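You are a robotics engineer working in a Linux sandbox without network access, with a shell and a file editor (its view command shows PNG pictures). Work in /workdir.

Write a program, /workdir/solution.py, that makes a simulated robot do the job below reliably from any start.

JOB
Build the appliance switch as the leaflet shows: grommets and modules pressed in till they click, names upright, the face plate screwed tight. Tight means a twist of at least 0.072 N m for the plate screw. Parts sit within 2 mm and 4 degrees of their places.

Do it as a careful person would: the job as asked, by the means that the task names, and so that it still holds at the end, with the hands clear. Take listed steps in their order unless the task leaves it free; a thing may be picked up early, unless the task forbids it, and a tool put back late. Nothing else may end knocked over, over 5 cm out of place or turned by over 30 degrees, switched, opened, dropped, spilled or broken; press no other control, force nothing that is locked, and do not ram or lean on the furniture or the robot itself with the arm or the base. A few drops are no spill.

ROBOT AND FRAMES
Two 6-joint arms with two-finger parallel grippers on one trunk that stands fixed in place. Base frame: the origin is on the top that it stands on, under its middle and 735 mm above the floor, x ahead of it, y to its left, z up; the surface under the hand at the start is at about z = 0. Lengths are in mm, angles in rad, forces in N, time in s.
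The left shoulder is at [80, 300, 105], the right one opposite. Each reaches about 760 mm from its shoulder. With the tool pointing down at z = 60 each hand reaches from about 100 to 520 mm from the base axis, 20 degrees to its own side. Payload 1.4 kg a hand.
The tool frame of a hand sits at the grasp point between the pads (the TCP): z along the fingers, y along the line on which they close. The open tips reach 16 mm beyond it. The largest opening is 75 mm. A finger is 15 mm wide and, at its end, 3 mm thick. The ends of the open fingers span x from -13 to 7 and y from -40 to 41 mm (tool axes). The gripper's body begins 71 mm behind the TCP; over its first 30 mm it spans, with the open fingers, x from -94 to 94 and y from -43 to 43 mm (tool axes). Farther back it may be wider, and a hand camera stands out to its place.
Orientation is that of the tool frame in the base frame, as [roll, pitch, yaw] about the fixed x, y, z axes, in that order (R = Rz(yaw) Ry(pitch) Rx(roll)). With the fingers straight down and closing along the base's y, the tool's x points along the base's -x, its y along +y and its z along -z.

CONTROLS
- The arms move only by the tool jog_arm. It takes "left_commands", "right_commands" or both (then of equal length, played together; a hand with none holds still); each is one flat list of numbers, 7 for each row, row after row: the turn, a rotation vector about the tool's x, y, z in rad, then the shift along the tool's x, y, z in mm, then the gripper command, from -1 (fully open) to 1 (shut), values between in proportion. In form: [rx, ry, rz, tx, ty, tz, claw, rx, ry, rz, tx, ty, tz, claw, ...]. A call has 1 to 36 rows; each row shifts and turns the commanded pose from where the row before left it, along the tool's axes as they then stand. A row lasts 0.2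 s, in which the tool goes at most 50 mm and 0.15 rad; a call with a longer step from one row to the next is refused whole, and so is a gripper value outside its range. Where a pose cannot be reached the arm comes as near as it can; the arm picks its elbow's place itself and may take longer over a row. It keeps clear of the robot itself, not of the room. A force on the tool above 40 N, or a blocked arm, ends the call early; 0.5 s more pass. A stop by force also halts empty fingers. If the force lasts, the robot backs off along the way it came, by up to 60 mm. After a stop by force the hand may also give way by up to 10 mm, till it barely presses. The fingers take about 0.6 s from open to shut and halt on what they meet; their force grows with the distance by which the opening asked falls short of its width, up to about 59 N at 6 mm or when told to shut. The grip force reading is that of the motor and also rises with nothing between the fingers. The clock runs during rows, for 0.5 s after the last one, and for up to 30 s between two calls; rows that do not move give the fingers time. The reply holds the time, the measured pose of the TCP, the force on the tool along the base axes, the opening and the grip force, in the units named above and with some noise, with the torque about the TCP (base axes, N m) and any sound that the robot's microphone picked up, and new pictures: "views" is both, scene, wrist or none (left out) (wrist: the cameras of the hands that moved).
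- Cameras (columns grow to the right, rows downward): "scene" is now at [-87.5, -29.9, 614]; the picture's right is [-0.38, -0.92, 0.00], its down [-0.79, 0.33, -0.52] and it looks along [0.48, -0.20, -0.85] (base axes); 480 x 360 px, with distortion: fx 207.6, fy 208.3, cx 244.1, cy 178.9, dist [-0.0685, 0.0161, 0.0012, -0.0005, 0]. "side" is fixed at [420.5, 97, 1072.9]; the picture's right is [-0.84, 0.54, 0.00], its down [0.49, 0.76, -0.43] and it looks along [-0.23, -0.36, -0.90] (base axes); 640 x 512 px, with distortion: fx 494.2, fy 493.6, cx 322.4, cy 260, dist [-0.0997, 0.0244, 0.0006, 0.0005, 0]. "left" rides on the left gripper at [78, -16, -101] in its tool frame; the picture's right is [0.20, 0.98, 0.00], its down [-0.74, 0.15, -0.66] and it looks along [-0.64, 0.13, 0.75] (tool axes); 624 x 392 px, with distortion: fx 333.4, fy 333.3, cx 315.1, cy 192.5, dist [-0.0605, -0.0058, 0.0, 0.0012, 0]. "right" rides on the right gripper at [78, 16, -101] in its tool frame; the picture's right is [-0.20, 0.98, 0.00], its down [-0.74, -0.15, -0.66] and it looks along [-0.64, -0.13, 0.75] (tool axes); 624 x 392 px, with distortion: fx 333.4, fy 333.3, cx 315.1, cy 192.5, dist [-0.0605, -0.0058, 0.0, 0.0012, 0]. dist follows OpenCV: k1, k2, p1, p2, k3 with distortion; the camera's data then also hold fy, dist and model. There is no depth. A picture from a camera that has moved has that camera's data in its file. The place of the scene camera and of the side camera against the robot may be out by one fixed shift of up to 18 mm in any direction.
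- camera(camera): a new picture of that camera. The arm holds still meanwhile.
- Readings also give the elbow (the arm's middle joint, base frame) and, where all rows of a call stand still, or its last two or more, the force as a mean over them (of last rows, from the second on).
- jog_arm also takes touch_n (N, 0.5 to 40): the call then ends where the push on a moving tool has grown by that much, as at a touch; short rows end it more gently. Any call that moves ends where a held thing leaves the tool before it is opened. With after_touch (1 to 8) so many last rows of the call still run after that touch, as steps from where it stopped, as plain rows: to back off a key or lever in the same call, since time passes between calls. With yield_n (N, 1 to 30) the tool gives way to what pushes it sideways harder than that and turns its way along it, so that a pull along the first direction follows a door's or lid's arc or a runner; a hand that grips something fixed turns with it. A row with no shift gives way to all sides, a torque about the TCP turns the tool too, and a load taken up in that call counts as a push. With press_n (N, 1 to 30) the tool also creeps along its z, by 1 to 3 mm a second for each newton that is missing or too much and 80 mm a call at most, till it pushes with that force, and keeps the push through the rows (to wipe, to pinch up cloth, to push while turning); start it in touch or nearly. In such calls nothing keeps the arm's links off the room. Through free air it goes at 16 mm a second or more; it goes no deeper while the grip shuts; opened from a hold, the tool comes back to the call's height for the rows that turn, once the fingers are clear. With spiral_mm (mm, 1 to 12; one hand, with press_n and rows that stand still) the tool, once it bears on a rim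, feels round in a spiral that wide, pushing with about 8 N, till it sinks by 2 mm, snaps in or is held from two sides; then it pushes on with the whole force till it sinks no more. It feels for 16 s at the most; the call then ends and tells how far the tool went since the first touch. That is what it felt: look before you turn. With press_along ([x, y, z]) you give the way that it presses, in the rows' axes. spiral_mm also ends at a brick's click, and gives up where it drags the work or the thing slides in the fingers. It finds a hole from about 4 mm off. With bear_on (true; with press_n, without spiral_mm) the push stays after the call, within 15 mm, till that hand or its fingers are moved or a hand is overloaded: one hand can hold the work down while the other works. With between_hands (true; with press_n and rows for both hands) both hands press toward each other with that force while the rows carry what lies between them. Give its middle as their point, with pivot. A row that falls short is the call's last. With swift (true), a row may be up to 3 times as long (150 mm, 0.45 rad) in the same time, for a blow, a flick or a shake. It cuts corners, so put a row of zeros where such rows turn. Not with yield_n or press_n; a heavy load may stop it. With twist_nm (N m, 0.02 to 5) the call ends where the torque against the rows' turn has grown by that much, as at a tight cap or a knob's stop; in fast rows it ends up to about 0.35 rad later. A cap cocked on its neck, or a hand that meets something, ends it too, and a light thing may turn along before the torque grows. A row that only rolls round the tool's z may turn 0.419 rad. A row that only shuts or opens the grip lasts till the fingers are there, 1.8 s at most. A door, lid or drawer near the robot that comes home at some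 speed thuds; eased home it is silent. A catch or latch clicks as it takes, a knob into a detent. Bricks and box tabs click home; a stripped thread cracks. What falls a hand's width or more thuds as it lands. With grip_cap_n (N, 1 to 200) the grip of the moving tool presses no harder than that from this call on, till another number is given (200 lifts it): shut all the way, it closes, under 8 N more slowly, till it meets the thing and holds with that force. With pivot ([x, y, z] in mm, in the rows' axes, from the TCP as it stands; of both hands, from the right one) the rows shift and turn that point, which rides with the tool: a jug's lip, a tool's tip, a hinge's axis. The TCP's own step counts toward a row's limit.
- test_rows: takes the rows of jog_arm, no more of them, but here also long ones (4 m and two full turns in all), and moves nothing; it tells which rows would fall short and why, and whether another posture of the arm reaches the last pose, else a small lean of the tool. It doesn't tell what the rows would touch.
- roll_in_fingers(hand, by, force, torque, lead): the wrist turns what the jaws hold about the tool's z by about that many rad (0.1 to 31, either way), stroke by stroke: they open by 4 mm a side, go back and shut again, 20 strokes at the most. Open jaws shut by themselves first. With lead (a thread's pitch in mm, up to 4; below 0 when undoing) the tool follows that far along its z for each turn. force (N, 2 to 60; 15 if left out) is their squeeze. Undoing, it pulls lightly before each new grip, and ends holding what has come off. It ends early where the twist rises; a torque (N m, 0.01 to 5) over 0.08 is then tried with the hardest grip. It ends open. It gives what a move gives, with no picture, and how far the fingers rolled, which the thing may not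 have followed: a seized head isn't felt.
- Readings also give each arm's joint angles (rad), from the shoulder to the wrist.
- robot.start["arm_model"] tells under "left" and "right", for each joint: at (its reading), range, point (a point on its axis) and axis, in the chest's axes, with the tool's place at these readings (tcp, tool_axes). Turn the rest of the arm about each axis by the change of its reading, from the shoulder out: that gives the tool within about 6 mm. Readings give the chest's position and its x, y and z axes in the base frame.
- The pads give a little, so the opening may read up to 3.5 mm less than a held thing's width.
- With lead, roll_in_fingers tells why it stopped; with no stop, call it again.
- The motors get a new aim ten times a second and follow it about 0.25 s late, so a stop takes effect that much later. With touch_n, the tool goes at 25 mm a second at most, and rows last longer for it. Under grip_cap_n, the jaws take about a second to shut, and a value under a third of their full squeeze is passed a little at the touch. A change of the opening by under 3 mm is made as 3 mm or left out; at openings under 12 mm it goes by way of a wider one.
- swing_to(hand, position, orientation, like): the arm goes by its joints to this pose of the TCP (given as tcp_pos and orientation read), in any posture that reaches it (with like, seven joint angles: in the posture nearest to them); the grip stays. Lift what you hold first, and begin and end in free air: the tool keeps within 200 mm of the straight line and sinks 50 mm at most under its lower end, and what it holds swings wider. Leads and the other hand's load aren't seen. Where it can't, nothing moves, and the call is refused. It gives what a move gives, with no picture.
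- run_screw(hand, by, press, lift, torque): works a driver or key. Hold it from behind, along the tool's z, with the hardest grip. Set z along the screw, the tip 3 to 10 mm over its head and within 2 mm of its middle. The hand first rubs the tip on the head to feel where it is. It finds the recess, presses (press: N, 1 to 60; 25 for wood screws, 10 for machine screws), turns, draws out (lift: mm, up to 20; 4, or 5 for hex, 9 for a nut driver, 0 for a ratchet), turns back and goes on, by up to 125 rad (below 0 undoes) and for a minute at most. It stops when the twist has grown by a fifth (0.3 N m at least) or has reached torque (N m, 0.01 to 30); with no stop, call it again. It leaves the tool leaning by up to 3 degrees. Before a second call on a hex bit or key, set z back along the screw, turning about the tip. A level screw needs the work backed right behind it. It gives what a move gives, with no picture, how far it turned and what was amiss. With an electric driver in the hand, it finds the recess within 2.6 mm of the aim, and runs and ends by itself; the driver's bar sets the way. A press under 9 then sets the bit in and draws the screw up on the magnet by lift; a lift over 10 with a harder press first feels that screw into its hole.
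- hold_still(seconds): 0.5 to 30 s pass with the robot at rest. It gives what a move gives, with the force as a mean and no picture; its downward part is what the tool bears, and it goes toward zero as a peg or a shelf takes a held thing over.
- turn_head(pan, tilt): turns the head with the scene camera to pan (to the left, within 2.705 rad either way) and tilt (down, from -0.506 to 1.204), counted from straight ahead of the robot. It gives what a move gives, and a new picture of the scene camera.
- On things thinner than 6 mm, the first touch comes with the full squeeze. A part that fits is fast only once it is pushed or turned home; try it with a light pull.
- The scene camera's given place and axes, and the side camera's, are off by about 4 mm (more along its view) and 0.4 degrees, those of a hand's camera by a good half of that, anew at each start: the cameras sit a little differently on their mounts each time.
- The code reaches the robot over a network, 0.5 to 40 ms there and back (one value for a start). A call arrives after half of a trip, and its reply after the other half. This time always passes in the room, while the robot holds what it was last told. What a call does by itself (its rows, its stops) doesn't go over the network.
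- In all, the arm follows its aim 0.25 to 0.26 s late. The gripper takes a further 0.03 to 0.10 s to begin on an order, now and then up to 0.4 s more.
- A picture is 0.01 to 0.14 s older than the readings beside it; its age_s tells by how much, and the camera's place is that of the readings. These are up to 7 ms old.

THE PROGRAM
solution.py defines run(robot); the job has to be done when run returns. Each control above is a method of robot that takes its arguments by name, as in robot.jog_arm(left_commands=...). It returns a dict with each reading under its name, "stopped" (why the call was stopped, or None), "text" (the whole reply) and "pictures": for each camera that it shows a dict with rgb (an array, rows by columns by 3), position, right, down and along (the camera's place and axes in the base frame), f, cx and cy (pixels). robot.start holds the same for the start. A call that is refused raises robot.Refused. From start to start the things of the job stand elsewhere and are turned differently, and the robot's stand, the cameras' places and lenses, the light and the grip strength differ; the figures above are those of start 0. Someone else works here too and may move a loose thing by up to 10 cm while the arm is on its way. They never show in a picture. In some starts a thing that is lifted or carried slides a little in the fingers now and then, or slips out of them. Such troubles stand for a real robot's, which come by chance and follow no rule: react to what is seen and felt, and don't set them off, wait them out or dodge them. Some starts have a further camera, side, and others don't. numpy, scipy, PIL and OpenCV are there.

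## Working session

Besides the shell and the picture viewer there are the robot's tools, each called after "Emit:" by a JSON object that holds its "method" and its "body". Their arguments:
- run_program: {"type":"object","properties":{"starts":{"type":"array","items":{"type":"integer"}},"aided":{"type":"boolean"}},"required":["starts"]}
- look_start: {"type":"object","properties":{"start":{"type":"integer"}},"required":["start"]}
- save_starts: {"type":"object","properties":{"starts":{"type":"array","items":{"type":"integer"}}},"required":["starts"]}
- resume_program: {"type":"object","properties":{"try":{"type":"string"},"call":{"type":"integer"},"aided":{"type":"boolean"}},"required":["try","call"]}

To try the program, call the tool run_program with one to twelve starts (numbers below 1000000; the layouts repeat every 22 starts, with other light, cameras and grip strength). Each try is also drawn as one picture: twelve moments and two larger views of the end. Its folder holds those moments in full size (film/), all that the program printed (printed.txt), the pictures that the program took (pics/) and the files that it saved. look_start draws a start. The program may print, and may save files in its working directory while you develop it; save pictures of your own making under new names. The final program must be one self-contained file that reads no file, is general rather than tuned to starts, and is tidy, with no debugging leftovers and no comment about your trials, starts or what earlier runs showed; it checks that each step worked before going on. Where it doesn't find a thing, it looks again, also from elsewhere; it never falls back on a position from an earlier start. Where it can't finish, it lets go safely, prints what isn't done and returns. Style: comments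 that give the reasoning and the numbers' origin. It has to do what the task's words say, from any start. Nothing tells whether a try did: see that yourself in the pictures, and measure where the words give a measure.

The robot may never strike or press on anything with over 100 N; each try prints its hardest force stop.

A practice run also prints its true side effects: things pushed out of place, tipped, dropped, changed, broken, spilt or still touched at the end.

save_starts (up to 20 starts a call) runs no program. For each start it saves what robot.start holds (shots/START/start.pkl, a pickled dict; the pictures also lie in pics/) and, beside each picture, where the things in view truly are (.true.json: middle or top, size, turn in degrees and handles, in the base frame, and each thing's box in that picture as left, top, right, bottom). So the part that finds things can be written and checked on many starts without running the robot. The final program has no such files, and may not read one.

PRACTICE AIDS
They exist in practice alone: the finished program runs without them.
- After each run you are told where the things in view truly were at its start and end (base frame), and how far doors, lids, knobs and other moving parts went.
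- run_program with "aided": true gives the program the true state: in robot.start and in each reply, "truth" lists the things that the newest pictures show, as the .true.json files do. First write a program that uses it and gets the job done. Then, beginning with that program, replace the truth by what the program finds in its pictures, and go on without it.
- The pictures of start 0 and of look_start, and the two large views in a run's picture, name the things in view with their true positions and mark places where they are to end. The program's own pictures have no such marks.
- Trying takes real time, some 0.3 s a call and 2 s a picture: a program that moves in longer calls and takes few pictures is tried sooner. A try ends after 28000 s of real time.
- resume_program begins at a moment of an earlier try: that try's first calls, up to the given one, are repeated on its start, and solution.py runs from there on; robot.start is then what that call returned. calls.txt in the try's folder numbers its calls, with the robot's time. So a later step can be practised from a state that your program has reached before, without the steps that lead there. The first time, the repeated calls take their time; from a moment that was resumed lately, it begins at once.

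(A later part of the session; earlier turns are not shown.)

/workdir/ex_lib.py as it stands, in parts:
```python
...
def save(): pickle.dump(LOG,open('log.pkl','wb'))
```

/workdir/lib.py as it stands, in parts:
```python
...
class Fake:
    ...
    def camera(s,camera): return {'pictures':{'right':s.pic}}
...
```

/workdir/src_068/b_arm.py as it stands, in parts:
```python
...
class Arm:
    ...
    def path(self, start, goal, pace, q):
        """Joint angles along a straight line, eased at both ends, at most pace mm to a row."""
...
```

```bash
cd /workdir; grep -n "def \|^class " src/g_build.py | tail -40; sed -n '/def .*screw/,$p' src/g_build.py | head -260
```

```text
89:    def persist(self, step, advance, tries=12):
105:    def fit_part(self, step):
106:        def advance():
130:    def grips(self):
134:    def holds(self):
137:    def held_awkwardly(self):
144:    def part(self):
147:    def carry(self, goal):
151:    def rise(self, height=105):
158:    def get_clear(self):
172:    def let_go(self, room):
177:    def put_back(self):
188:    def set_aside(self):
216:    def grasps(self, thing):
248:    def plan_grasp(self, thing):
275:    def shut_on(self, T):
291:    def seek(self):
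305:    def pick(self):
343:    def pick_screw(self):
373:    def fit_held(self, view, slide, spread):
383:    def find_held(self, view):
403:    def inspect(self):
417:    def see_box(self, view, part):
421:        def fits(guesses, spread, reaches):
441:    def see_entry(self, touching=False):
456:    def ray(self):
461:    def carry_over(self, T):
465:    def feel_plate(self):
476:    def line_up(self):
489:    def rub(self, entry):
500:    def enter(self, entry, depth):
524:    def press(self, seated, forces):
534:    def nearly_home(self):
539:    def insert(self):
568:    def sits(self):
606:    def turn_in(self, turns):
616:        def over(yaw, height):
661:    def screw_tight(self):
675:    def withdraw(self):
685:def run(robot):
    def pick_screw(self):
        """Takes the next screw by its head. The block's edges show where it stands."""
        arm, table = self.arm, self.table
        block = table.find(BLOCKS)
        block.pose = flat(*block.pose[:3, 3], wrap(yaw_of(block.pose) - yaw_of(table.layout), np.pi)
                          + yaw_of(table.layout))
        screw = Thing(SCREWS, block.pose @ pose((0, self.slots[0], SCREW_FOOT)))
        hold = self.plan_grasp(screw)
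        slot = inverse(block.pose) @ screw.pose
        arm.travel(moved(screw.pose @ hold, z=40))
        table.confirm(block, self.eye.look(), 15)
        arm.move(arm.leaned(moved(block.pose @ slot @ hold, z=12)))
        # The finger that comes first tips the screw, and the pads keep it so: the hand is centred.
        for round_ in range(3):
            table.confirm(block, self.eye.look(), 6)
            before = arm.aim
            arm.settle(block.pose @ slot @ hold, (0, 0, TIPS), 0.5, 9, round_ == 0)
            if arm.aim is before:
                break
        arm.level((block.pose @ slot @ hold)[2, 3], 0.6)
        table.confirm(block, self.eye.look(), 3)
        self.slots.reverse()                        # they take turns, as a screw may also stay behind
        self.shut_on(block.pose @ slot)
        # Should it have to be set down, the table where the modules lay is safer than the block.
        self.step.last, self.step.home = None, flat(*(arm.axis + 240 * heading(-1.2)), 0, np.pi / 2 - 1.2)
        arm.move(arm.leaned(moved(arm.tool, z=12)), pace=6, learn=False)
        arm.move(arm.leaned(moved(arm.tool, z=28)), pace=15, learn=False)
        arm.anchor()
        self.inspect()

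    def fit_held(self, view, slide, spread):
        """Fits the part in the fingers. Gives the match and the part's pose in the tool's frame."""
        kind = self.step.kind
        if not self.holds():
            raise Failed(f"the {kind.name} has left the fingers")
        pinch = pose((0, 0, kind.tips + 4))         # it can only swing about the pads
        fit = Fit(view, Shape((kind.shape, inverse(pinch))), self.part() @ pinch @ from_step(np.array(slide, float)),
                  spread, front=self.table.work())
        return fit.match, inverse(self.arm.tool) @ fit.pose @ inverse(pinch)

    def find_held(self, view):
        """Finds the part in the fingers, where it may have slid or swung. This takes a plain
        background: over the box there are too many edges to mistake for its own."""
        crooked, spread = (0,), [0.5, 1, 1.5, 0.03, 0.015, 0.015]
        if self.step.kind is SCREWS:
            # The pads leave a part no play across them, but a screw's head is too low to be squared.
            crooked, spread = (0, -0.1, 0.1), [0.3, 0.6, 0.6, 0.1, 0.1, 0.01]
            view.show_brass()
        match, held = 0, None
        for slides in ([(0, 0, 0, 0, b, 0) for b in crooked],
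                       itertools.product([0], (0, -3, 3), (0, -3, -6), (0, -0.15, 0.15, -0.3, 0.3), crooked, [0])):
            best = max((self.fit_held(view, slide, spread) for slide in slides), key=lambda fit: fit[0])
            if best[0] > match + 0.08:
                match, held = best
            if match > 0.78:
                break
        if match < 0.66:
            raise Failed(f"the {self.step.kind.name} does not show in the fingers as it was taken")
        self.held = held

    def inspect(self):
        """Looks at the held part afresh, over the place that it came from, each time a little
        differently. A screw does not show against wood: it goes where the modules lay."""
        arm, change = self.arm, self.doubts % 3
        if self.step.kind is SCREWS:
            bearing = 0.15 * change - 1.2
            self.carry(hand_at(*(arm.axis + 240 * heading(bearing)), 105, bearing))
        else:
            self.carry(moved(self.step.home @ inverse(self.held), z=45 + 5 * change))
        self.find_held(self.eye.look())
        self.doubts += self.doubts % 2

    # ----- putting them in -----

    def see_box(self, view, part):
        """The box's pose as this view has it. Close up that beats the calibration by a millimetre."""
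        eye, built, front = self.eye, self.table.built, Shape((self.step.kind.shape, part))

        def fits(guesses, spread, reaches):
            return [Fit(view, built, T, [spread] * 3 + [spread / 250] * 3, reaches, front) for T in guesses]

        found = fits([eye.box], 1.5, (6, 4, 3, 2))
        if found[0].match < 0.78:
            # Neighbouring edges may have been mixed up, or the box pushed, by the hand or by someone.
            found += fits([moved(eye.box, x, y) for x in (-2, 0, 2) for y in (-2, 0, 2)], 1.5, (4, 3, 2, 2))
            found += fits([eye.box] + box_places(view, built, eye.box), 3, (10, 8, 6, 4, 3, 2))
        # Another place has to fit clearly better, and a far one much better: the rows repeat themselves.
        fit = max(found, key=lambda fit: fit.match + 0.05 * (fit is found[0]) - 0.1 * (apart(fit.pose, eye.box) > 10))
        if fit.match < 0.55 or apart(fit.pose, eye.box) > 10:
            self.rise(120)
            if self.holds() and self.step.kind is PLATES:   # it would hide the box
                self.put_back()
            eye.find_box_again(built)
            raise Failed("the box was not where it had been")
        if apart(fit.pose, eye.box) > 3:
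            eye.box = flat(*fit.pose[:2, 3], 0, yaw_of(fit.pose))
        return fit.pose

    def see_entry(self, touching=False):
        """Looks at the held part and the box. Gives the pose at which the part starts to go in."""
        view, kind = self.eye.look(), self.step.kind
        # A long part may be swung by what it touches; a small one stays, and hardly shows then.
        # A screw does not show against the brass plate at all.
        if kind in FLAT or (kind in SMALL and not touching):
            match, held = self.fit_held(view, np.zeros(6), [0.15, 0.3, 0.8, 0.03 if touching else 0.01, 0.005, 0.005])
            if match > 0.72:
                self.held = held
            elif match < 0.45:
                raise Failed(f"the {kind.name} has shifted in the fingers")
        elif not self.holds():
            raise Failed(f"the {kind.name} has left the fingers")
        return moved(self.see_box(view, self.part()) @ at_height(self.step.seat, self.step.entry), *self.step.error)

    def ray(self):
        """The line of sight to the held part, scaled to a height of 1."""
        ray = self.part()[:3, 3] - (self.arm.tool @ self.eye.mount)[:3, 3]
        return ray / ray[2]

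    def carry_over(self, T):
        """Brings the held part over a pose in the box's frame, to 14 mm above its entry."""
        self.carry(at_height(self.eye.box @ T, self.step.entry + 14) @ inverse(self.held))

    def feel_plate(self):
        """So little shows of a held screw that its distance is out by up to 3 mm. Setting its foot
        on the plate, beside the hole, settles that."""
        step = self.step
        self.carry_over(moved(step.seat, y=-0.15 * step.seat[1, 3]))
        step.error = np.zeros(3)
        entry = self.see_entry()
        self.arm.sink(self.part()[2, 3] - entry[2, 3] + 5, self.held[:3, 3])
        step.error = gap(self.part(), self.see_entry(touching=True))[2] * self.ray()
        self.rise()

    def line_up(self):
        """Settles the held part over its entry, looking again until that changes nothing."""
        arm, step = self.arm, self.step
        self.carry_over(step.seat)
        depth = 0.7 * step.rims[-1]                 # its arc has to pass all rims; the last is the tightest
        for round_ in range(4):
            entry, before = self.see_entry(), arm.aim
            arm.settle(moved(entry, *step.shift, -depth) @ inverse(self.held), self.held[:3, 3],
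                       0.35 if step.kind is SCREWS else 0.45, 8 + depth, round_ == 0)
            if arm.aim is before:
                break
        return entry

    def rub(self, entry):
        """Slides the plate to and fro across the rows, ever harder, until it drops over them.
        Modules sit a little askew, which leaves it less play than a picture can tell."""
        arm, rest = self.arm, self.arm.aim
        for k in range(16):
            push = (0.6 + 0.2 * k) * (-1) ** k * self.eye.box[:3, 0] + [0, 0, -1.5]     # N
            arm.ramp(rest + arm.lag_for(push, self.held[:3, 3]), 4 + k // 2)
            if self.part()[2, 3] < entry[2, 3] - 2:
                break
        arm.ramp(rest, 4)

    def enter(self, entry, depth):
        """Lowers the held part past a rim. The arm gives, so only a picture tells if it did.
        Gives the entry as last seen, or None if the part stands on the rim."""
        arm, step, foot = self.arm, self.step, self.held[:3, 3]
        arm.sink(self.part()[2, 3] - entry[2, 3] + depth + step.kind.inside + 2.5, foot)
        for again in (False, True):
            if again and step.kind is PLATES:
                self.rub(entry)
            elif again:                             # it may only rub on the hole's wall: a light push
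                arm.ramp(arm.q + arm.sag + arm.lag_for([0, 0, -7], foot), 4)
            entry = self.see_entry(touching=True)
            off = gap(self.part(), entry)
            tilted = step.kind in FLAT and np.linalg.norm(off[3:5]) > 0.035
            if off[2] + depth < -step.kind.inside and not tilted:
                return entry
        if tilted and step.kind is PLATES:
            step.caught(off)
        else:
            step.stood(off[:3] + [0, 0, depth], self.ray())
        step.misses += 1
        if step.misses % 4 == 0:
            raise Failed("it keeps standing on the rim")
        self.rise()

    def press(self, seated, forces):
        """Pushes harder and harder, straight down, until there is a click."""
        arm, foot = self.arm, self.held[:3, 3]
        for force in forces:
            q = arm.joints_for(at_height(seated, arm.tool[2, 3]), arm.q)
            if q is None or (self.step.kind.clicks and "snap" in arm.heard):
                break
            arm.ramp(q + arm.sag + arm.lag_for([0, 0, -force], foot), 3)
        arm.ramp(arm.q + arm.sag, 3)

    def nearly_home(self):
        """Whether the held part is in its hole and only wants a harder push."""
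        step, part = self.step, self.part()
        return step.kind.clicks and apart(part, self.eye.box @ step.seat) < 5 and part[2, 3] < step.entry - 2.5

    def insert(self):
        arm, step, kind = self.arm, self.step, self.step.kind
        if kind is SCREWS and step.misses % 4 == 0:
            self.feel_plate()
        if self.nearly_home():
            entry = self.see_entry(touching=True)
        else:
            entry = self.line_up()
            for depth in step.rims:
                entry = self.enter(entry, depth)
                if entry is None:
                    return
        if kind in (PLATES, SCREWS):
            # The modules guide the plate down the last 4 mm, and the post holds a screw upright.
            height = arm.tool[2, 3]
            arm.ramp(arm.q + arm.sag, 2)
            if arm.tool[2, 3] > height + 2:         # easing off lifts the hand by 1 mm at the most
                raise Failed(f"the {kind.name} has jumped out again")
            step.presses += 1
            return self.let_go(1.5 if kind is PLATES else 5.5)
        step.presses += 1
        # From here on the part is not to be pulled: the box would come up with it.
        try:
            seated = moved(entry, z=step.seat[2, 3] - step.entry) @ inverse(self.held)
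            arm.move(seated, pace=8, learn=False)
            self.press(seated, range(11, 36, 4) if kind.clicks else [5])
        finally:
            self.let_go(3)

    def sits(self):
        """Whether the part that has left the fingers is home. If it lies amiss, that is noted."""
        step, kind = self.step, self.step.kind
        seat = self.eye.box @ step.seat
        step.astray = None
        # A frame that lies off along its bars still fits most edges, so it must have been let go here.
        if apart(step.last, seat) > (6 if kind in FLAT else 25):
            return False
        if kind is SCREWS:
            return step.presses > 0                 # it was seen to go in, and is felt when turned
        if kind.clicks and "snap" in self.arm.heard:
            return True
        for yaw in (None, -0.9, 0.9):
            if yaw is not None:
                self.arm.travel(hand_at(*seat[:2, 3], 110, yaw_of(self.eye.box) + yaw))
            view = self.eye.look()
            box = self.see_box(view, seat)
            fits = [Fit(view, kind.shape, moved(box @ step.seat, z=high), [2, 2, 3, 0.04, 0.04, 0.05],
                        front=Shape((self.table.built, box))) for high in (0, 4, 8, 12, 17)]
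            fit = max(fits, key=lambda fit: fit.match + 0.05 * (fit is fits[0]))
            if fit.match < (0.83 if kind in FLAT else SURE - 0.06):     # the box's edges mimic a frame's
                continue
            off = gap(fit.pose, box @ step.seat)
            # 2 mm and 4 degrees are allowed; a picture is good to half of that, and less in height.
            if np.linalg.norm(off[:2]) < 2.2 and off[2] < 2.8 and abs(off[3:]).max() < (0.06 if kind.clicks else 0.03):
                if not kind.clicks:
                    return True
                if step.presses >= 3:
                    print(f"{step.title}: in its place after three hard pushes, but no click was heard")
                    return True
            step.astray = Thing(kind, fit.pose, sure=True)
        if step.astray and kind is PLATES and tilt_of(step.astray.pose) > 0.04:
            step.caught(gap(step.astray.pose, seat))
        print(f"{step.title}: it is not home yet")
        return False
```

```bash
cd /workdir; sed -n '600,720p' src/g_build.py; python - <<'E'
import glob,re,os
from PIL import Image, ImageDraw
S=[166]+list(range(176,187))
W,H=520,327
sheet=Image.new('RGB',(W*3,H*4))
for i,s in enumerate(S):
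    f=sorted(glob.glob(f'runs/068_start{s}/pics/*_right.png'),key=lambda p:int(os.path.basename(p).split('_')[0]))
    print(s,[os.path.basename(x) for x in f[-4:]])
    im=Image.open(f[-1]).convert('RGB').resize((W,H)); ImageDraw.Draw(im).text((4,4),f"{s} {os.path.basename(f[-1])}",fill='yellow')
    sheet.paste(im,((i%3)*W,(i//3)*H))
sheet.save('end068.png')
sheet=Image.new('RGB',(400*4,400*3))
for i,s in enumerate(S):
    f=sorted(glob.glob(f'runs/068_start{s}/film/*.png'))[-1]
    im=Image.open(f).convert('RGB'); print(im.size)
    w,h=im.size
    im=im.crop((int(w*.36),int(h*.2),int(w*.36)+int(h*.36),int(h*.56))).resize((400,400),Image.LANCZOS); ImageDraw.Draw(im).text((4,4),f"{s}",fill='yellow')
    sheet.paste(im,((i%4)*400,(i//4)*400))
sheet.save('endfilm068.png')
E
```

```text
            step.caught(gap(step.astray.pose, seat))
        print(f"{step.title}: it is not home yet")
        return False

    # ----- tightening -----

    def turn_in(self, turns):
        """Turns a screw by its head, stroke by stroke, until it has made so many turns or is tight."""
        arm, step = self.arm, self.step
        arm.ask(STROKE_OPENING)
        seat = self.eye.box @ step.seat
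        first, last = yaw_of(self.eye.box) + 1.3, yaw_of(self.eye.box) - 1.3
        arm.travel(hand_at(*seat[:2, 3], 110, (first + last) / 2))
        hole = self.see_box(self.eye.look(), seat) @ at_height(step.seat, step.entry)
        touch = step.entry + TIPS                   # the TCP's height with the tips on the plate

        def over(yaw, height):
            return hand_at(*hole[:2, 3], touch + height, yaw)

        stops = 0
        for _ in range(32):
            if step.turned > 2 * np.pi * turns:
                return True
            proud = max(SCREW_PROUD - PITCH * step.turned / (2 * np.pi), 0)
            # The pads pop off a head unless they cover 2.6 of its 4 mm. Tips that meet the plate
            # get a jolt, and a loose screw draws them down by a third of a millimetre in a stroke.
            low, high = 0.6 + min(proud, 1), 1.4 + min(proud, 3)
            height = (low + high) / 2
            if apart(arm.tool, hole) > 7:
                raise Failed("the hand has been pushed off the screw")
            arm.anchor()
            # The hand wanders by millimetres as it rolls back, so it does that high over the plate,
            # and then a little forward, or the wrist's friction would count as twist.
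            arm.move(at_height(arm.tool, touch + height + 8), over(first + 0.2, height + 8),
                     over(first, height + 6), over(first, height + 4.5))
            if not arm.land(touch + low, touch + high):
                touch += 0.2                        # it may be the plate that keeps the hand up
                continue
            arm.grip(0)
            gripped = arm.tool
            try:
                if not self.grips():
                    raise Failed(f"the fingers shut to {arm.opening} mm, which is no screw's head")
                # A stop may come from the arm's own friction, so it has to come again, and more
                # often if the thread is not yet used up.
                if stops >= (2 if proud < 0.3 else 5):
                    # A last stroke in which the pads slip leaves all the twist that they can give.
                    arm.move(over(first - 1.2, height), pace=20, learn=False)
                    return True
                arm.move(over(last, height), learn=False, twist_nm=TWIST)
                stops = 0
            except Failed as trouble:
                if "torque" in str(trouble):
                    stops += 1
                elif "left the tool" not in str(trouble):
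                    raise
            finally:
                step.turned += max(wrap(yaw_of(gripped) - yaw_of(arm.tool)), 0)
                arm.grip(STROKE_OPENING)
        raise Failed("the twist does not rise")

    def screw_tight(self):
        """Both threads are started first: pads that slip on a tight head may jolt the box enough
        to throw out a screw that only stands in its hole. One that fails does not stop the other."""
        for turns in (2, np.inf):
            loose = []
            for step in self.steps[-2:]:
                try:
                    self.persist(step, partial(self.turn_in, turns), 6)
                except Failed:
                    loose.append(step.title)
                self.get_clear()
        if loose:
            raise Failed(f"the twist was not reached at the {' and the '.join(loose)}")

    def withdraw(self):
        """Ends with an empty, open hand, over the table and clear of the work."""
        arm = self.arm
        self.get_clear()
        if self.holds():
            self.put_back()
        arm.ask(75)
        arm.travel(hand_at(*(arm.axis + 280 * heading(-1.1)), 140, -1.1), 120)


def run(robot):
    builder = Builder(robot)
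    jobs = [("finding the things", builder.prepare)]
    jobs += [(step.title, partial(builder.fit_part, step)) for step in builder.steps]
    jobs += [("tightening", builder.screw_tight)]
    try:
        while jobs:
            jobs[0][1]()
            jobs.pop(0)
        print("The switch is built.")
    except (Failed, robot.Refused) as trouble:
        print(f"Stopped: {trouble}. Not done: {', '.join(title for title, _ in jobs)}.")
    try:
        builder.withdraw()
    except (Failed, robot.Refused) as trouble:
        print(f"The hand could not be withdrawn: {trouble}")
166 ['687_right.png', '736_right.png', '782_right.png', '935_right.png']
176 ['717_right.png', '767_right.png', '816_right.png', '945_right.png']
177 ['673_right.png', '720_right.png', '772_right.png', '913_right.png']
178 ['813_right.png', '865_right.png', '910_right.png', '1036_right.png']
179 ['696_right.png', '746_right.png', '792_right.png', '913_right.png']
180 ['1053_right.png', '1099_right.png', '1144_right.png', '1267_right.png']
181 ['768_right.png', '820_right.png', '869_right.png', '1014_right.png']
182 ['737_right.png', '783_right.png', '835_right.png', '968_right.png']
183 ['720_right.png', '769_right.png', '815_right.png', '944_right.png']
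184 ['734_right.png', '780_right.png', '826_right.png', '965_right.png']
185 ['715_right.png', '764_right.png', '810_right.png', '948_right.png']
186 ['625_right.png', '674_right.png', '721_right.png', '847_right.png']
(640, 400)
(640, 400)
(640, 400)
(640, 400)
(640, 400)
(640, 400)
(640, 400)
(640, 400)
(640, 400)
(640, 400)
(640, 400)
(640, 400)
```

View /workdir/end068.png

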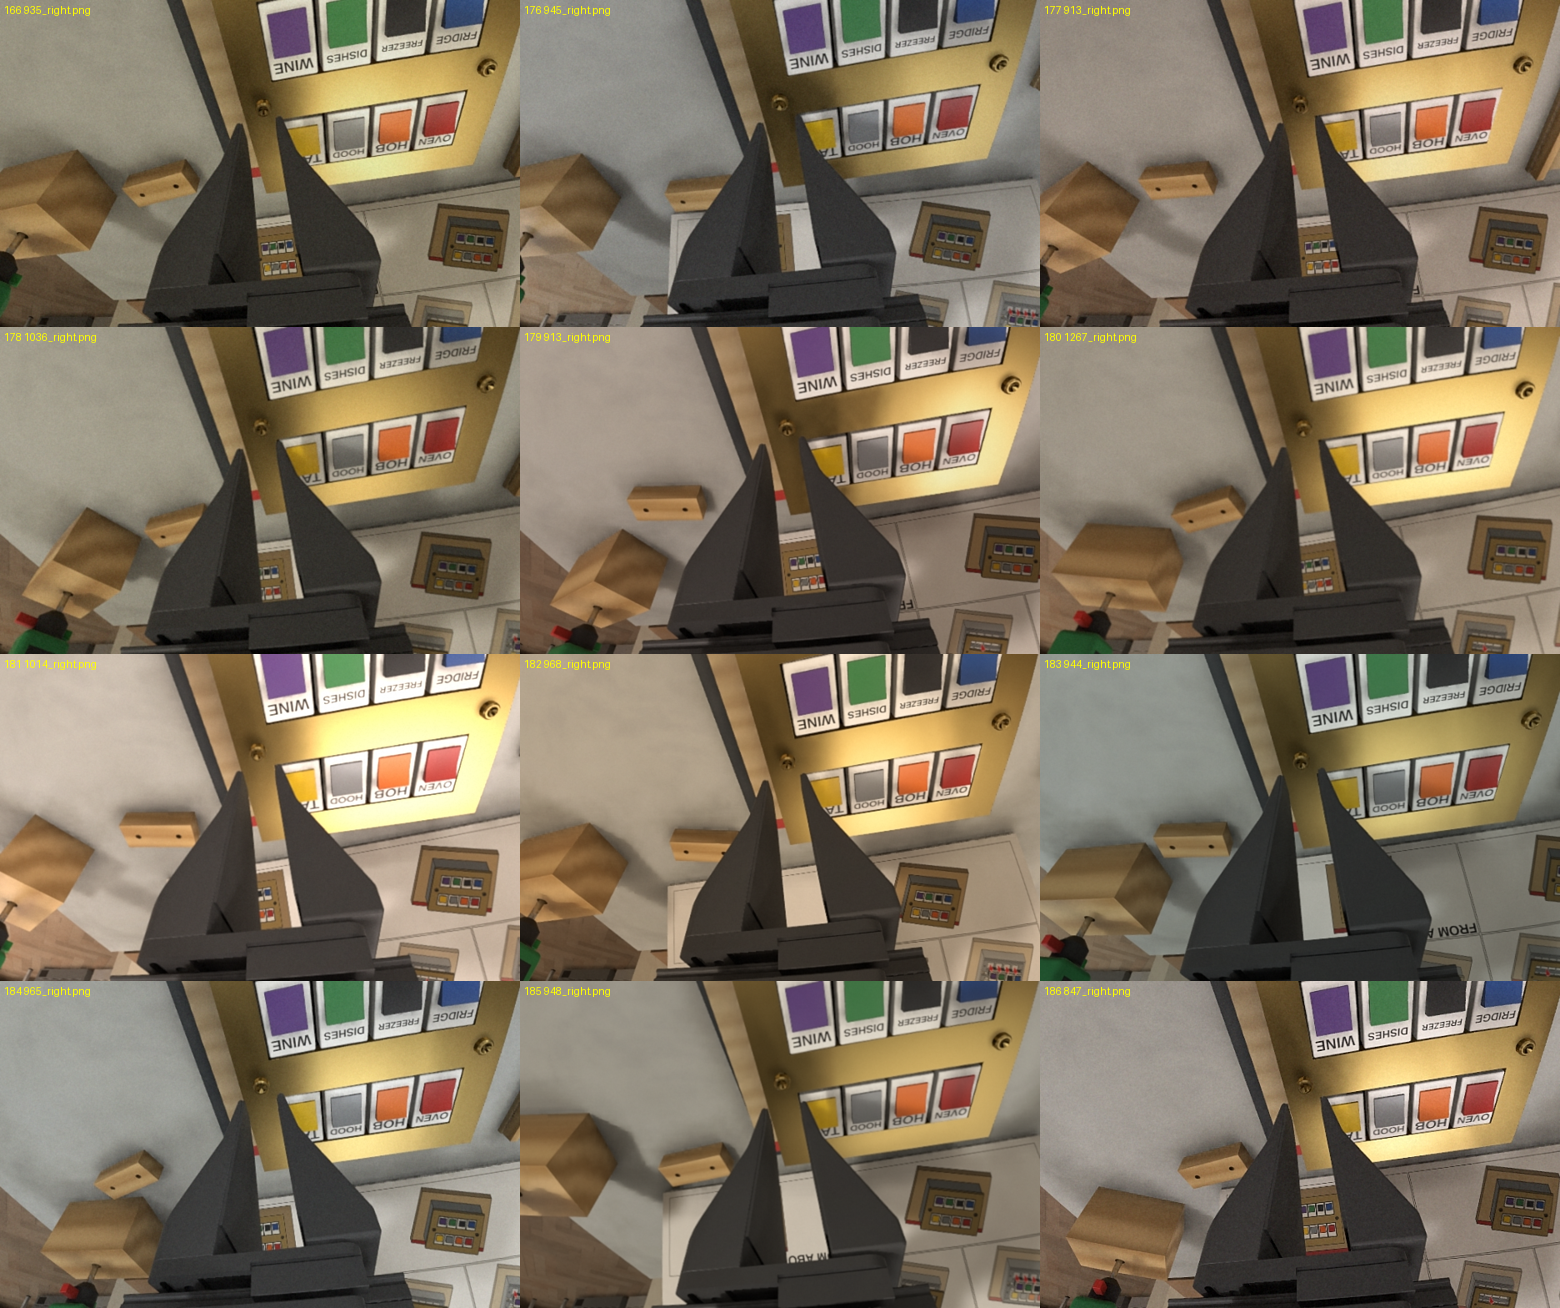

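View /workdir/endfilm068.png

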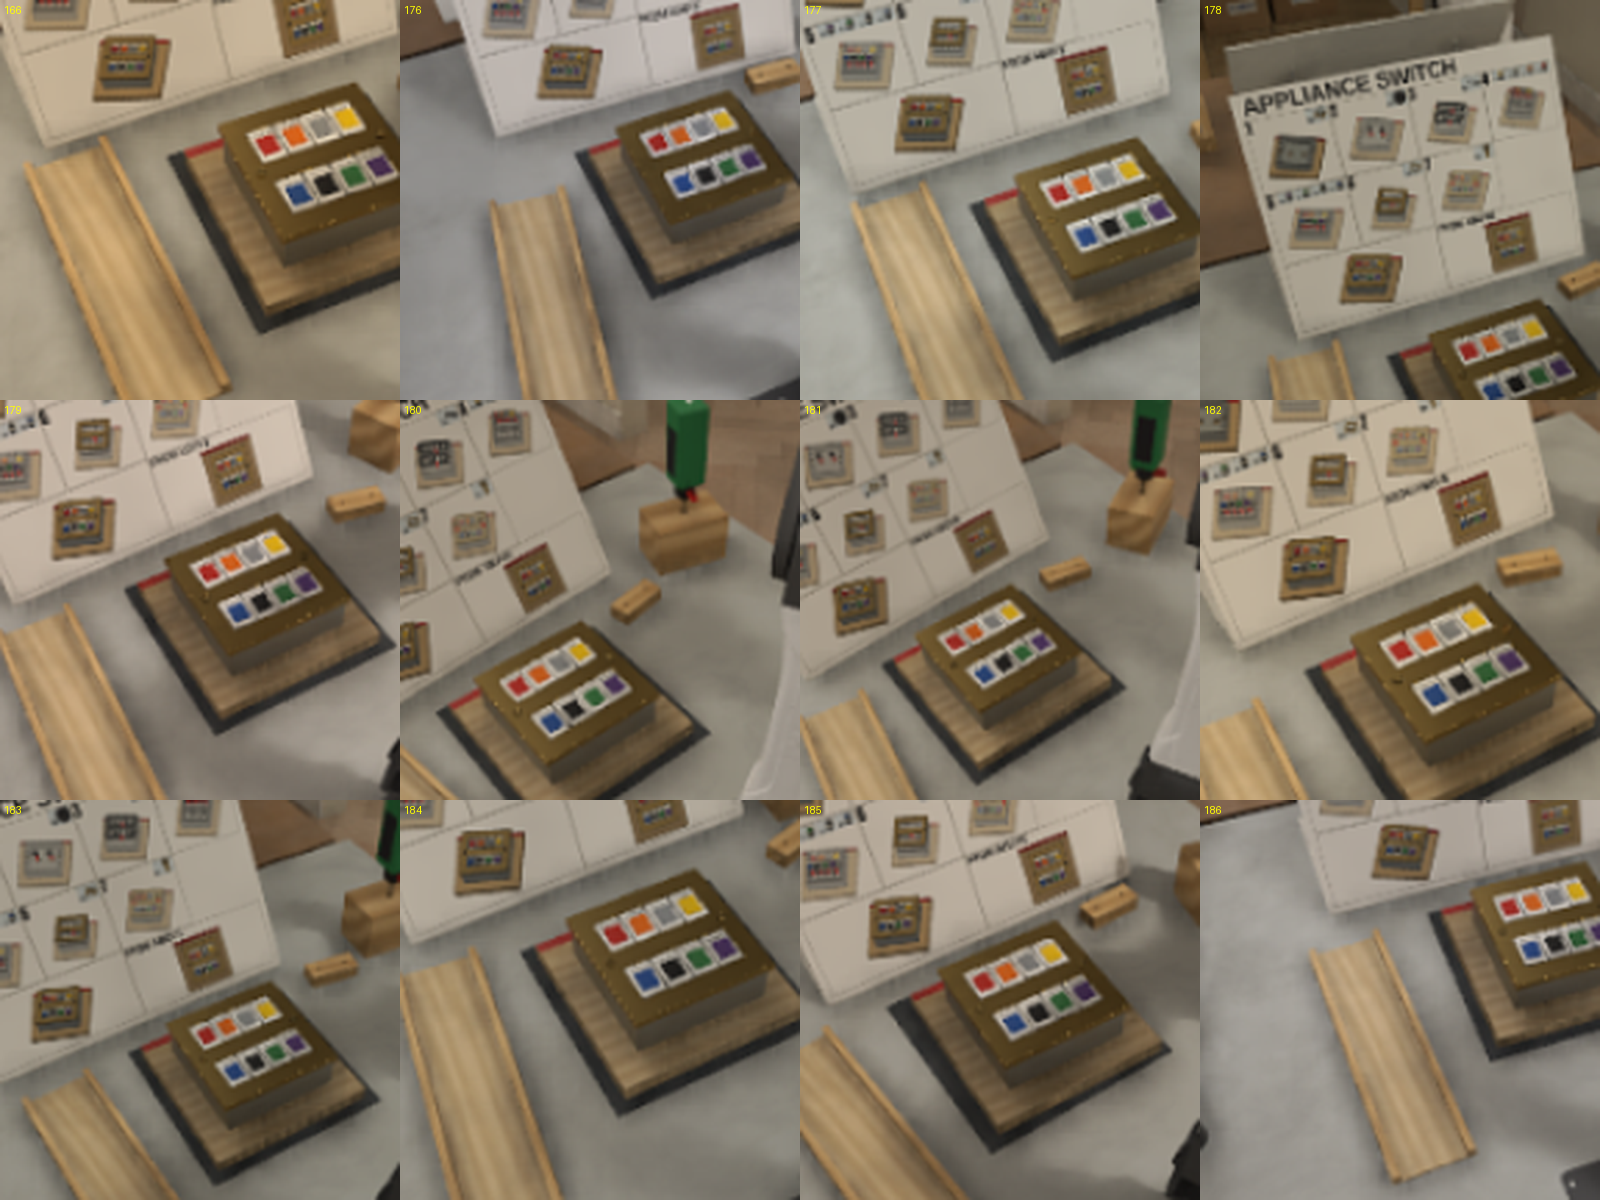

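```bash
cd /workdir; python - <<'E'
import glob,os
from PIL import Image, ImageDraw
def sheet(s,lo,hi,out):
    f=sorted(glob.glob(f'runs/068_start{s}/pics/*_right.png'),key=lambda p:int(os.path.basename(p).split('_')[0]))
    f=[p for p in f if lo<=int(os.path.basename(p).split('_')[0])<=hi]
    print(len(f)); f=f[:30]
    W,H=312,196
    sh=Image.new('RGB',(W*5,H*((len(f)+4)//5)))
    for i,p in enumerate(f):
        im=Image.open(p).convert('RGB').resize((W,H)); ImageDraw.Draw(im).text((4,4),os.path.basename(p),fill='yellow'); sh.paste(im,((i%5)*W,(i//5)*H))
    sh.save(out)
sheet(178,520,700,'t178.png'); sheet(185,640,820,'t185.png')
E
grep -n -i "trial\|start [0-9]\|earlier run\|debug\|todo\|practice\|aided" final_068.py; sed -n 1,40p final_068.py; grep -n "TWIST" final_068.py
cat > solution.py <<'E'
import numpy as np
def run(robot):
    s = robot.start
    print(s["right_tcp_pos"], s["right_orientation"])
    for p, yaw in (([300, -420, 150], 0.0), ([345, -365, 115], 0.0), ([352, -240, 115], 0.0)):
        try:
            robot.swing_to(hand="right", position=p, orientation=[np.pi, 0, np.pi + yaw])
            robot.camera(camera="right")
        except robot.Refused as e:
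            print(e)
E
```

```text
36
21
"""Builds the appliance switch with the right arm, guided by that arm's hand camera."""
import itertools
from functools import lru_cache, partial

import cv2
import numpy as np
from scipy import ndimage, optimize
from scipy.spatial.transform import Rotation


class Failed(Exception):
    """A step that did not work; the message says what was seen or felt."""


# ---------------------------------------------------------------------------------------------
# Poses: 4 x 4 matrices, in mm and rad
# ---------------------------------------------------------------------------------------------

def turn(vector):
    return cv2.Rodrigues(np.asarray(vector, float))[0]


def pose(position=(0, 0, 0), rotation=None):
    T = np.eye(4)
    T[:3, 3] = position
    if rotation is not None:
        T[:3, :3] = rotation
    return T


def flat(x=0, y=0, z=0, yaw=0):
    return pose((x, y, z), turn([0, 0, yaw]))


def inverse(T):
    return pose(-T[:3, :3].T @ T[:3, 3], T[:3, :3].T)


def apply(T, points):
    return np.asarray(points, float) @ T[:3, :3].T + T[:3, 3]
1321:TWIST = 0.08                # N m: the 0.072 asked for, and a margin
1959:                arm.move(over(last, height), learn=False, twist_nm=TWIST)
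```

View /workdir/t178.png

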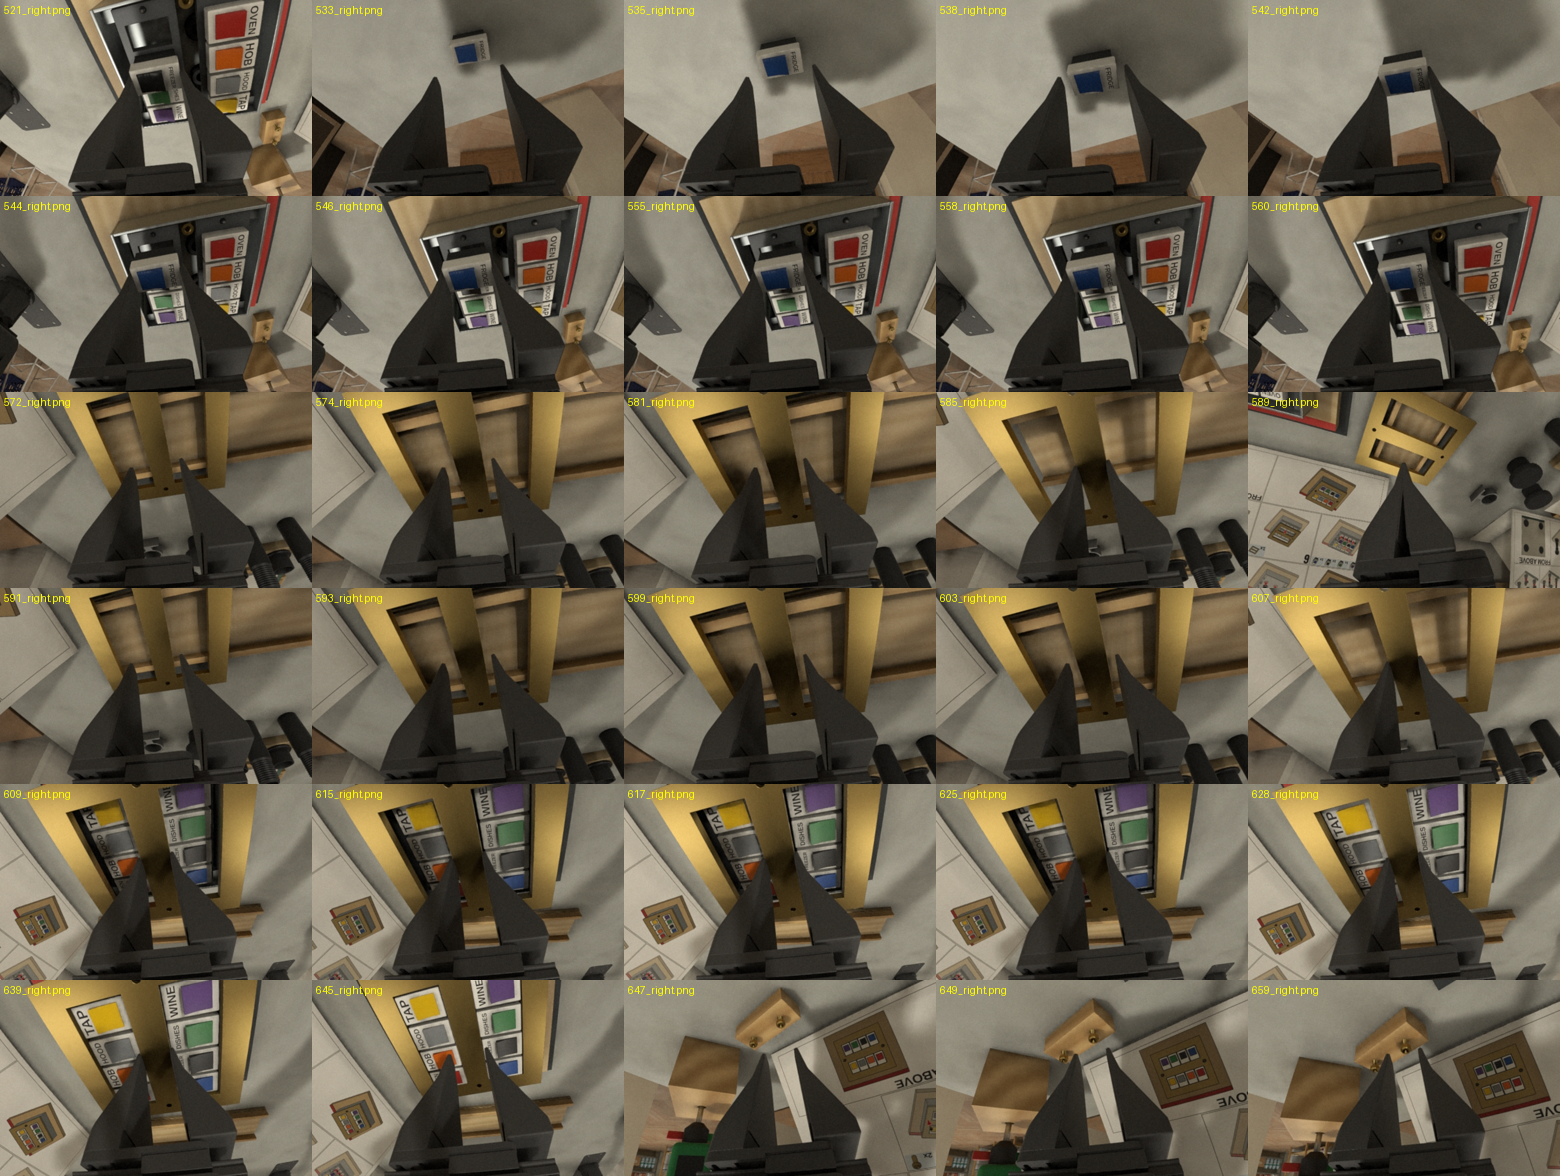

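View /workdir/t185.png

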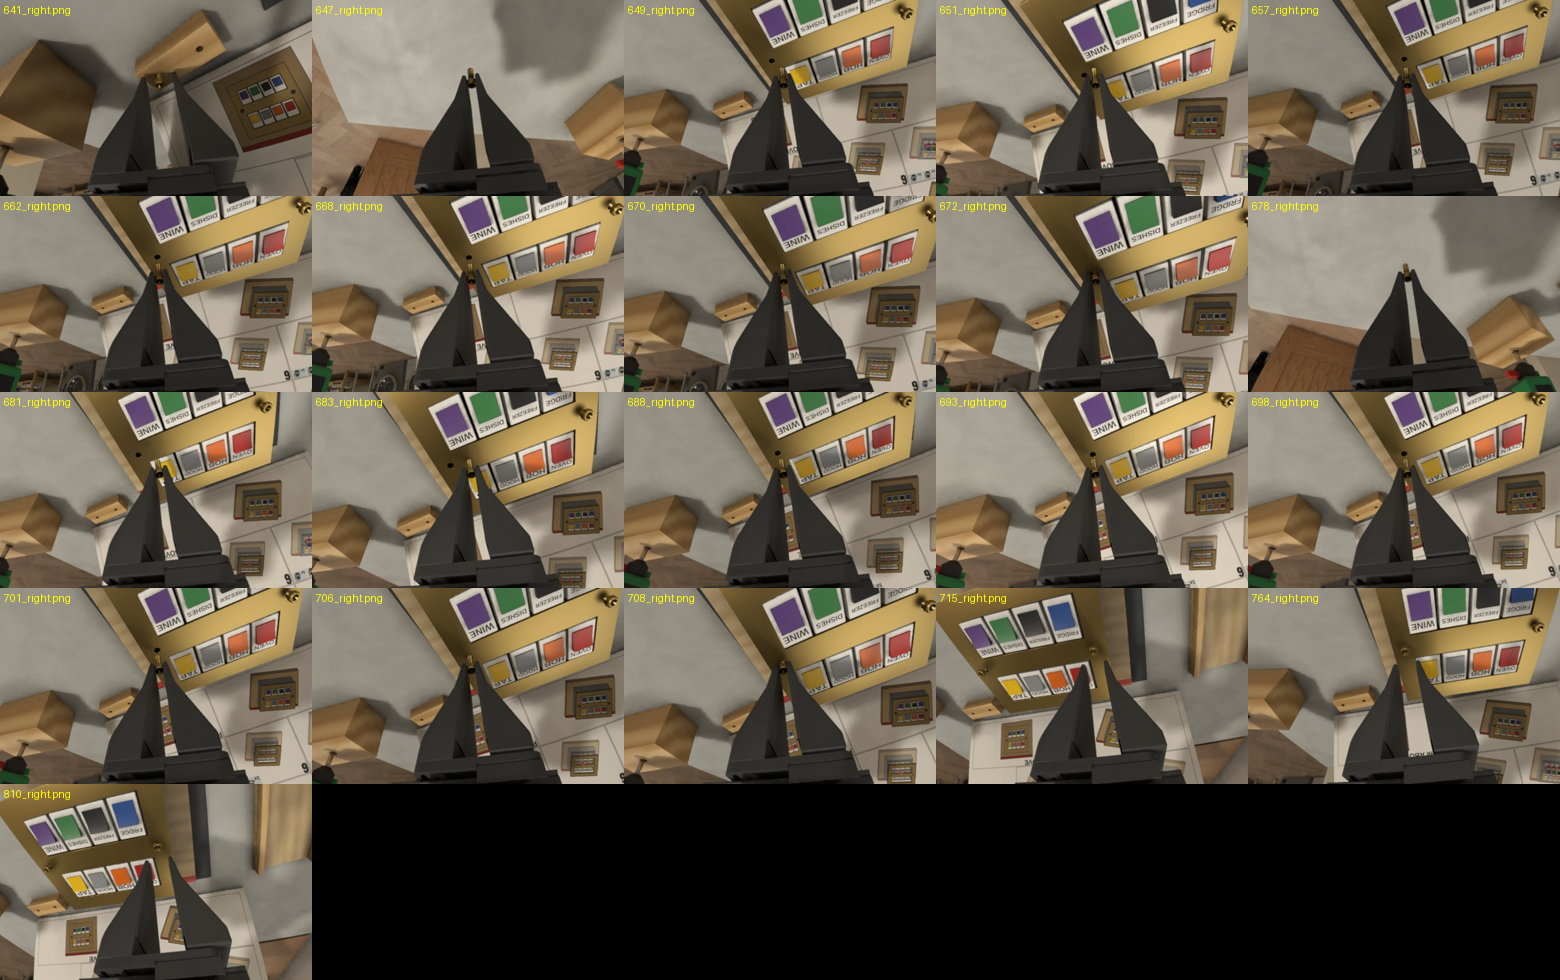

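Emit:
{"method": "resume_program", "body": {"try": "068_start185", "call": 1023}}

```text
start 185: the program ran to its end; ended at 1988 s after 6 calls; force stops 0; side effects: none; picture: runs/069_start185/film.png
truly, at the start (base frame, mm): grid yoke middle [187.0, -91.0, 22.0], turned -85.0 degrees; grid yoke middle [265.0, -85.0, 22.0], turned -85.0 degrees; face plate middle [392.0, -75.0, 22.0], turned -85.0 degrees; cable grommet middle [398.0, -441.0, 8.0], turned -86.0 degrees; cable grommet middle [385.0, -495.0, 8.0], turned -86.0 degrees; oven switch module middle [328.0, -517.0, 17.0], turned -104.0 degrees; hob switch module middle [182.0, -582.0, 17.0], turned -113.0 degrees; hood switch module middle [306.0, -639.0, 17.0], turned -106.0 degrees; boiling tap switch module middle [141.0, -389.0, 17.0], turned -84.0 degrees; fridge switch module middle [225.0, -637.0, 17.0], turned -122.0 degrees; freezer switch module middle [295.0, -584.0, 17.0], turned -61.0 degrees; dishwasher switch module middle [176.0, -463.0, 17.0], turned -112.0 degrees; wine cooler switch module middle [278.0, -462.0, 17.0], turned -85.0 degrees; leg socket middle [356.0, 243.0, 28.0], turned -90.0 degrees; levelling foot middle [465.0, 243.0, 21.0], turned -90.0 degrees; socket block middle [310.0, 243.0, 9.0], turned -90.0 degrees
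truly, at the end (base frame, mm): grid yoke middle [318.0, -301.0, 52.0], turned -93.0 degrees; grid yoke middle [382.0, -304.0, 52.0], turned -93.0 degrees; face plate middle [350.0, -302.0, 64.0], turned -93.0 degrees; cable grommet middle [363.0, -275.0, 23.0], turned -147.0 degrees; cable grommet middle [361.0, -331.0, 23.0], turned 33.0 degrees; oven switch module middle [384.0, -263.0, 56.0], turned -93.0 degrees; hob switch module middle [383.0, -290.0, 56.0], turned -93.0 degrees; hood switch module middle [382.0, -317.0, 56.0], turned -93.0 degrees; boiling tap switch module middle [380.0, -344.0, 56.0], turned -93.0 degrees; fridge switch module middle [320.0, -260.0, 56.0], turned -93.0 degrees; freezer switch module middle [319.0, -287.0, 56.0], turned -93.0 degrees; dishwasher switch module middle [318.0, -314.0, 56.0], turned -93.0 degrees; wine cooler switch module middle [317.0, -341.0, 56.0], turned -93.0 degrees; plate screw middle [353.0, -242.0, 62.0], turned -96.0 degrees; plate screw middle [348.0, -362.0, 62.0], turned -99.0 degrees; leg socket middle [356.0, 243.0, 28.0], turned -90.0 degrees
truly, parts that move: electric cross screwdriver shaft turns from 0 (shut) to 360 (open) degrees: -0 at the start, -0 to -0 on the way, -0 at the end
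[178.4, -550.2, 142.4] [-3.093, -0.021, 2.063]
```

```bash
cd /workdir; cp final_068.py solution.py; cmp solution.py runs/068_start186/solution.py && echo restored; ls -dt runs/* | head -2; ls $(ls -dt runs/* | head -1)/pics | tail
```

```text
restored
runs/069_start185
runs/068_start180
1093_right.json
1093_right.png
1095_right.json
1095_right.png
1097_right.json
1097_right.png
```

View /workdir/runs/069_start185/pics/1095_right.png

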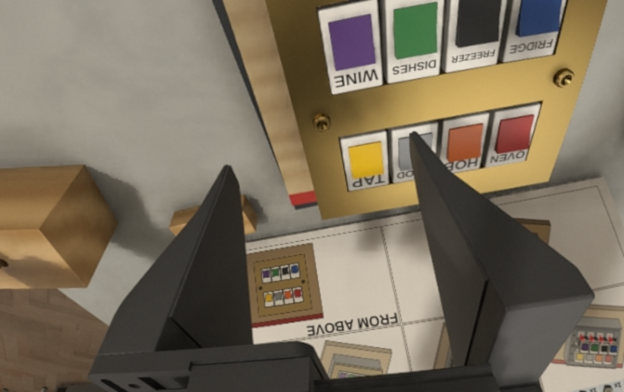

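```bash
cd /workdir; cmp solution.py runs/068_start186/solution.py && python -c "import solution; print(solution.run)"; wc -l solution.py; ls resume.txt 2>&1
```

```text
<function run at 0x7f67d4769f80>
2010 solution.py
ls: cannot access 'resume.txt': No such file or directory
```

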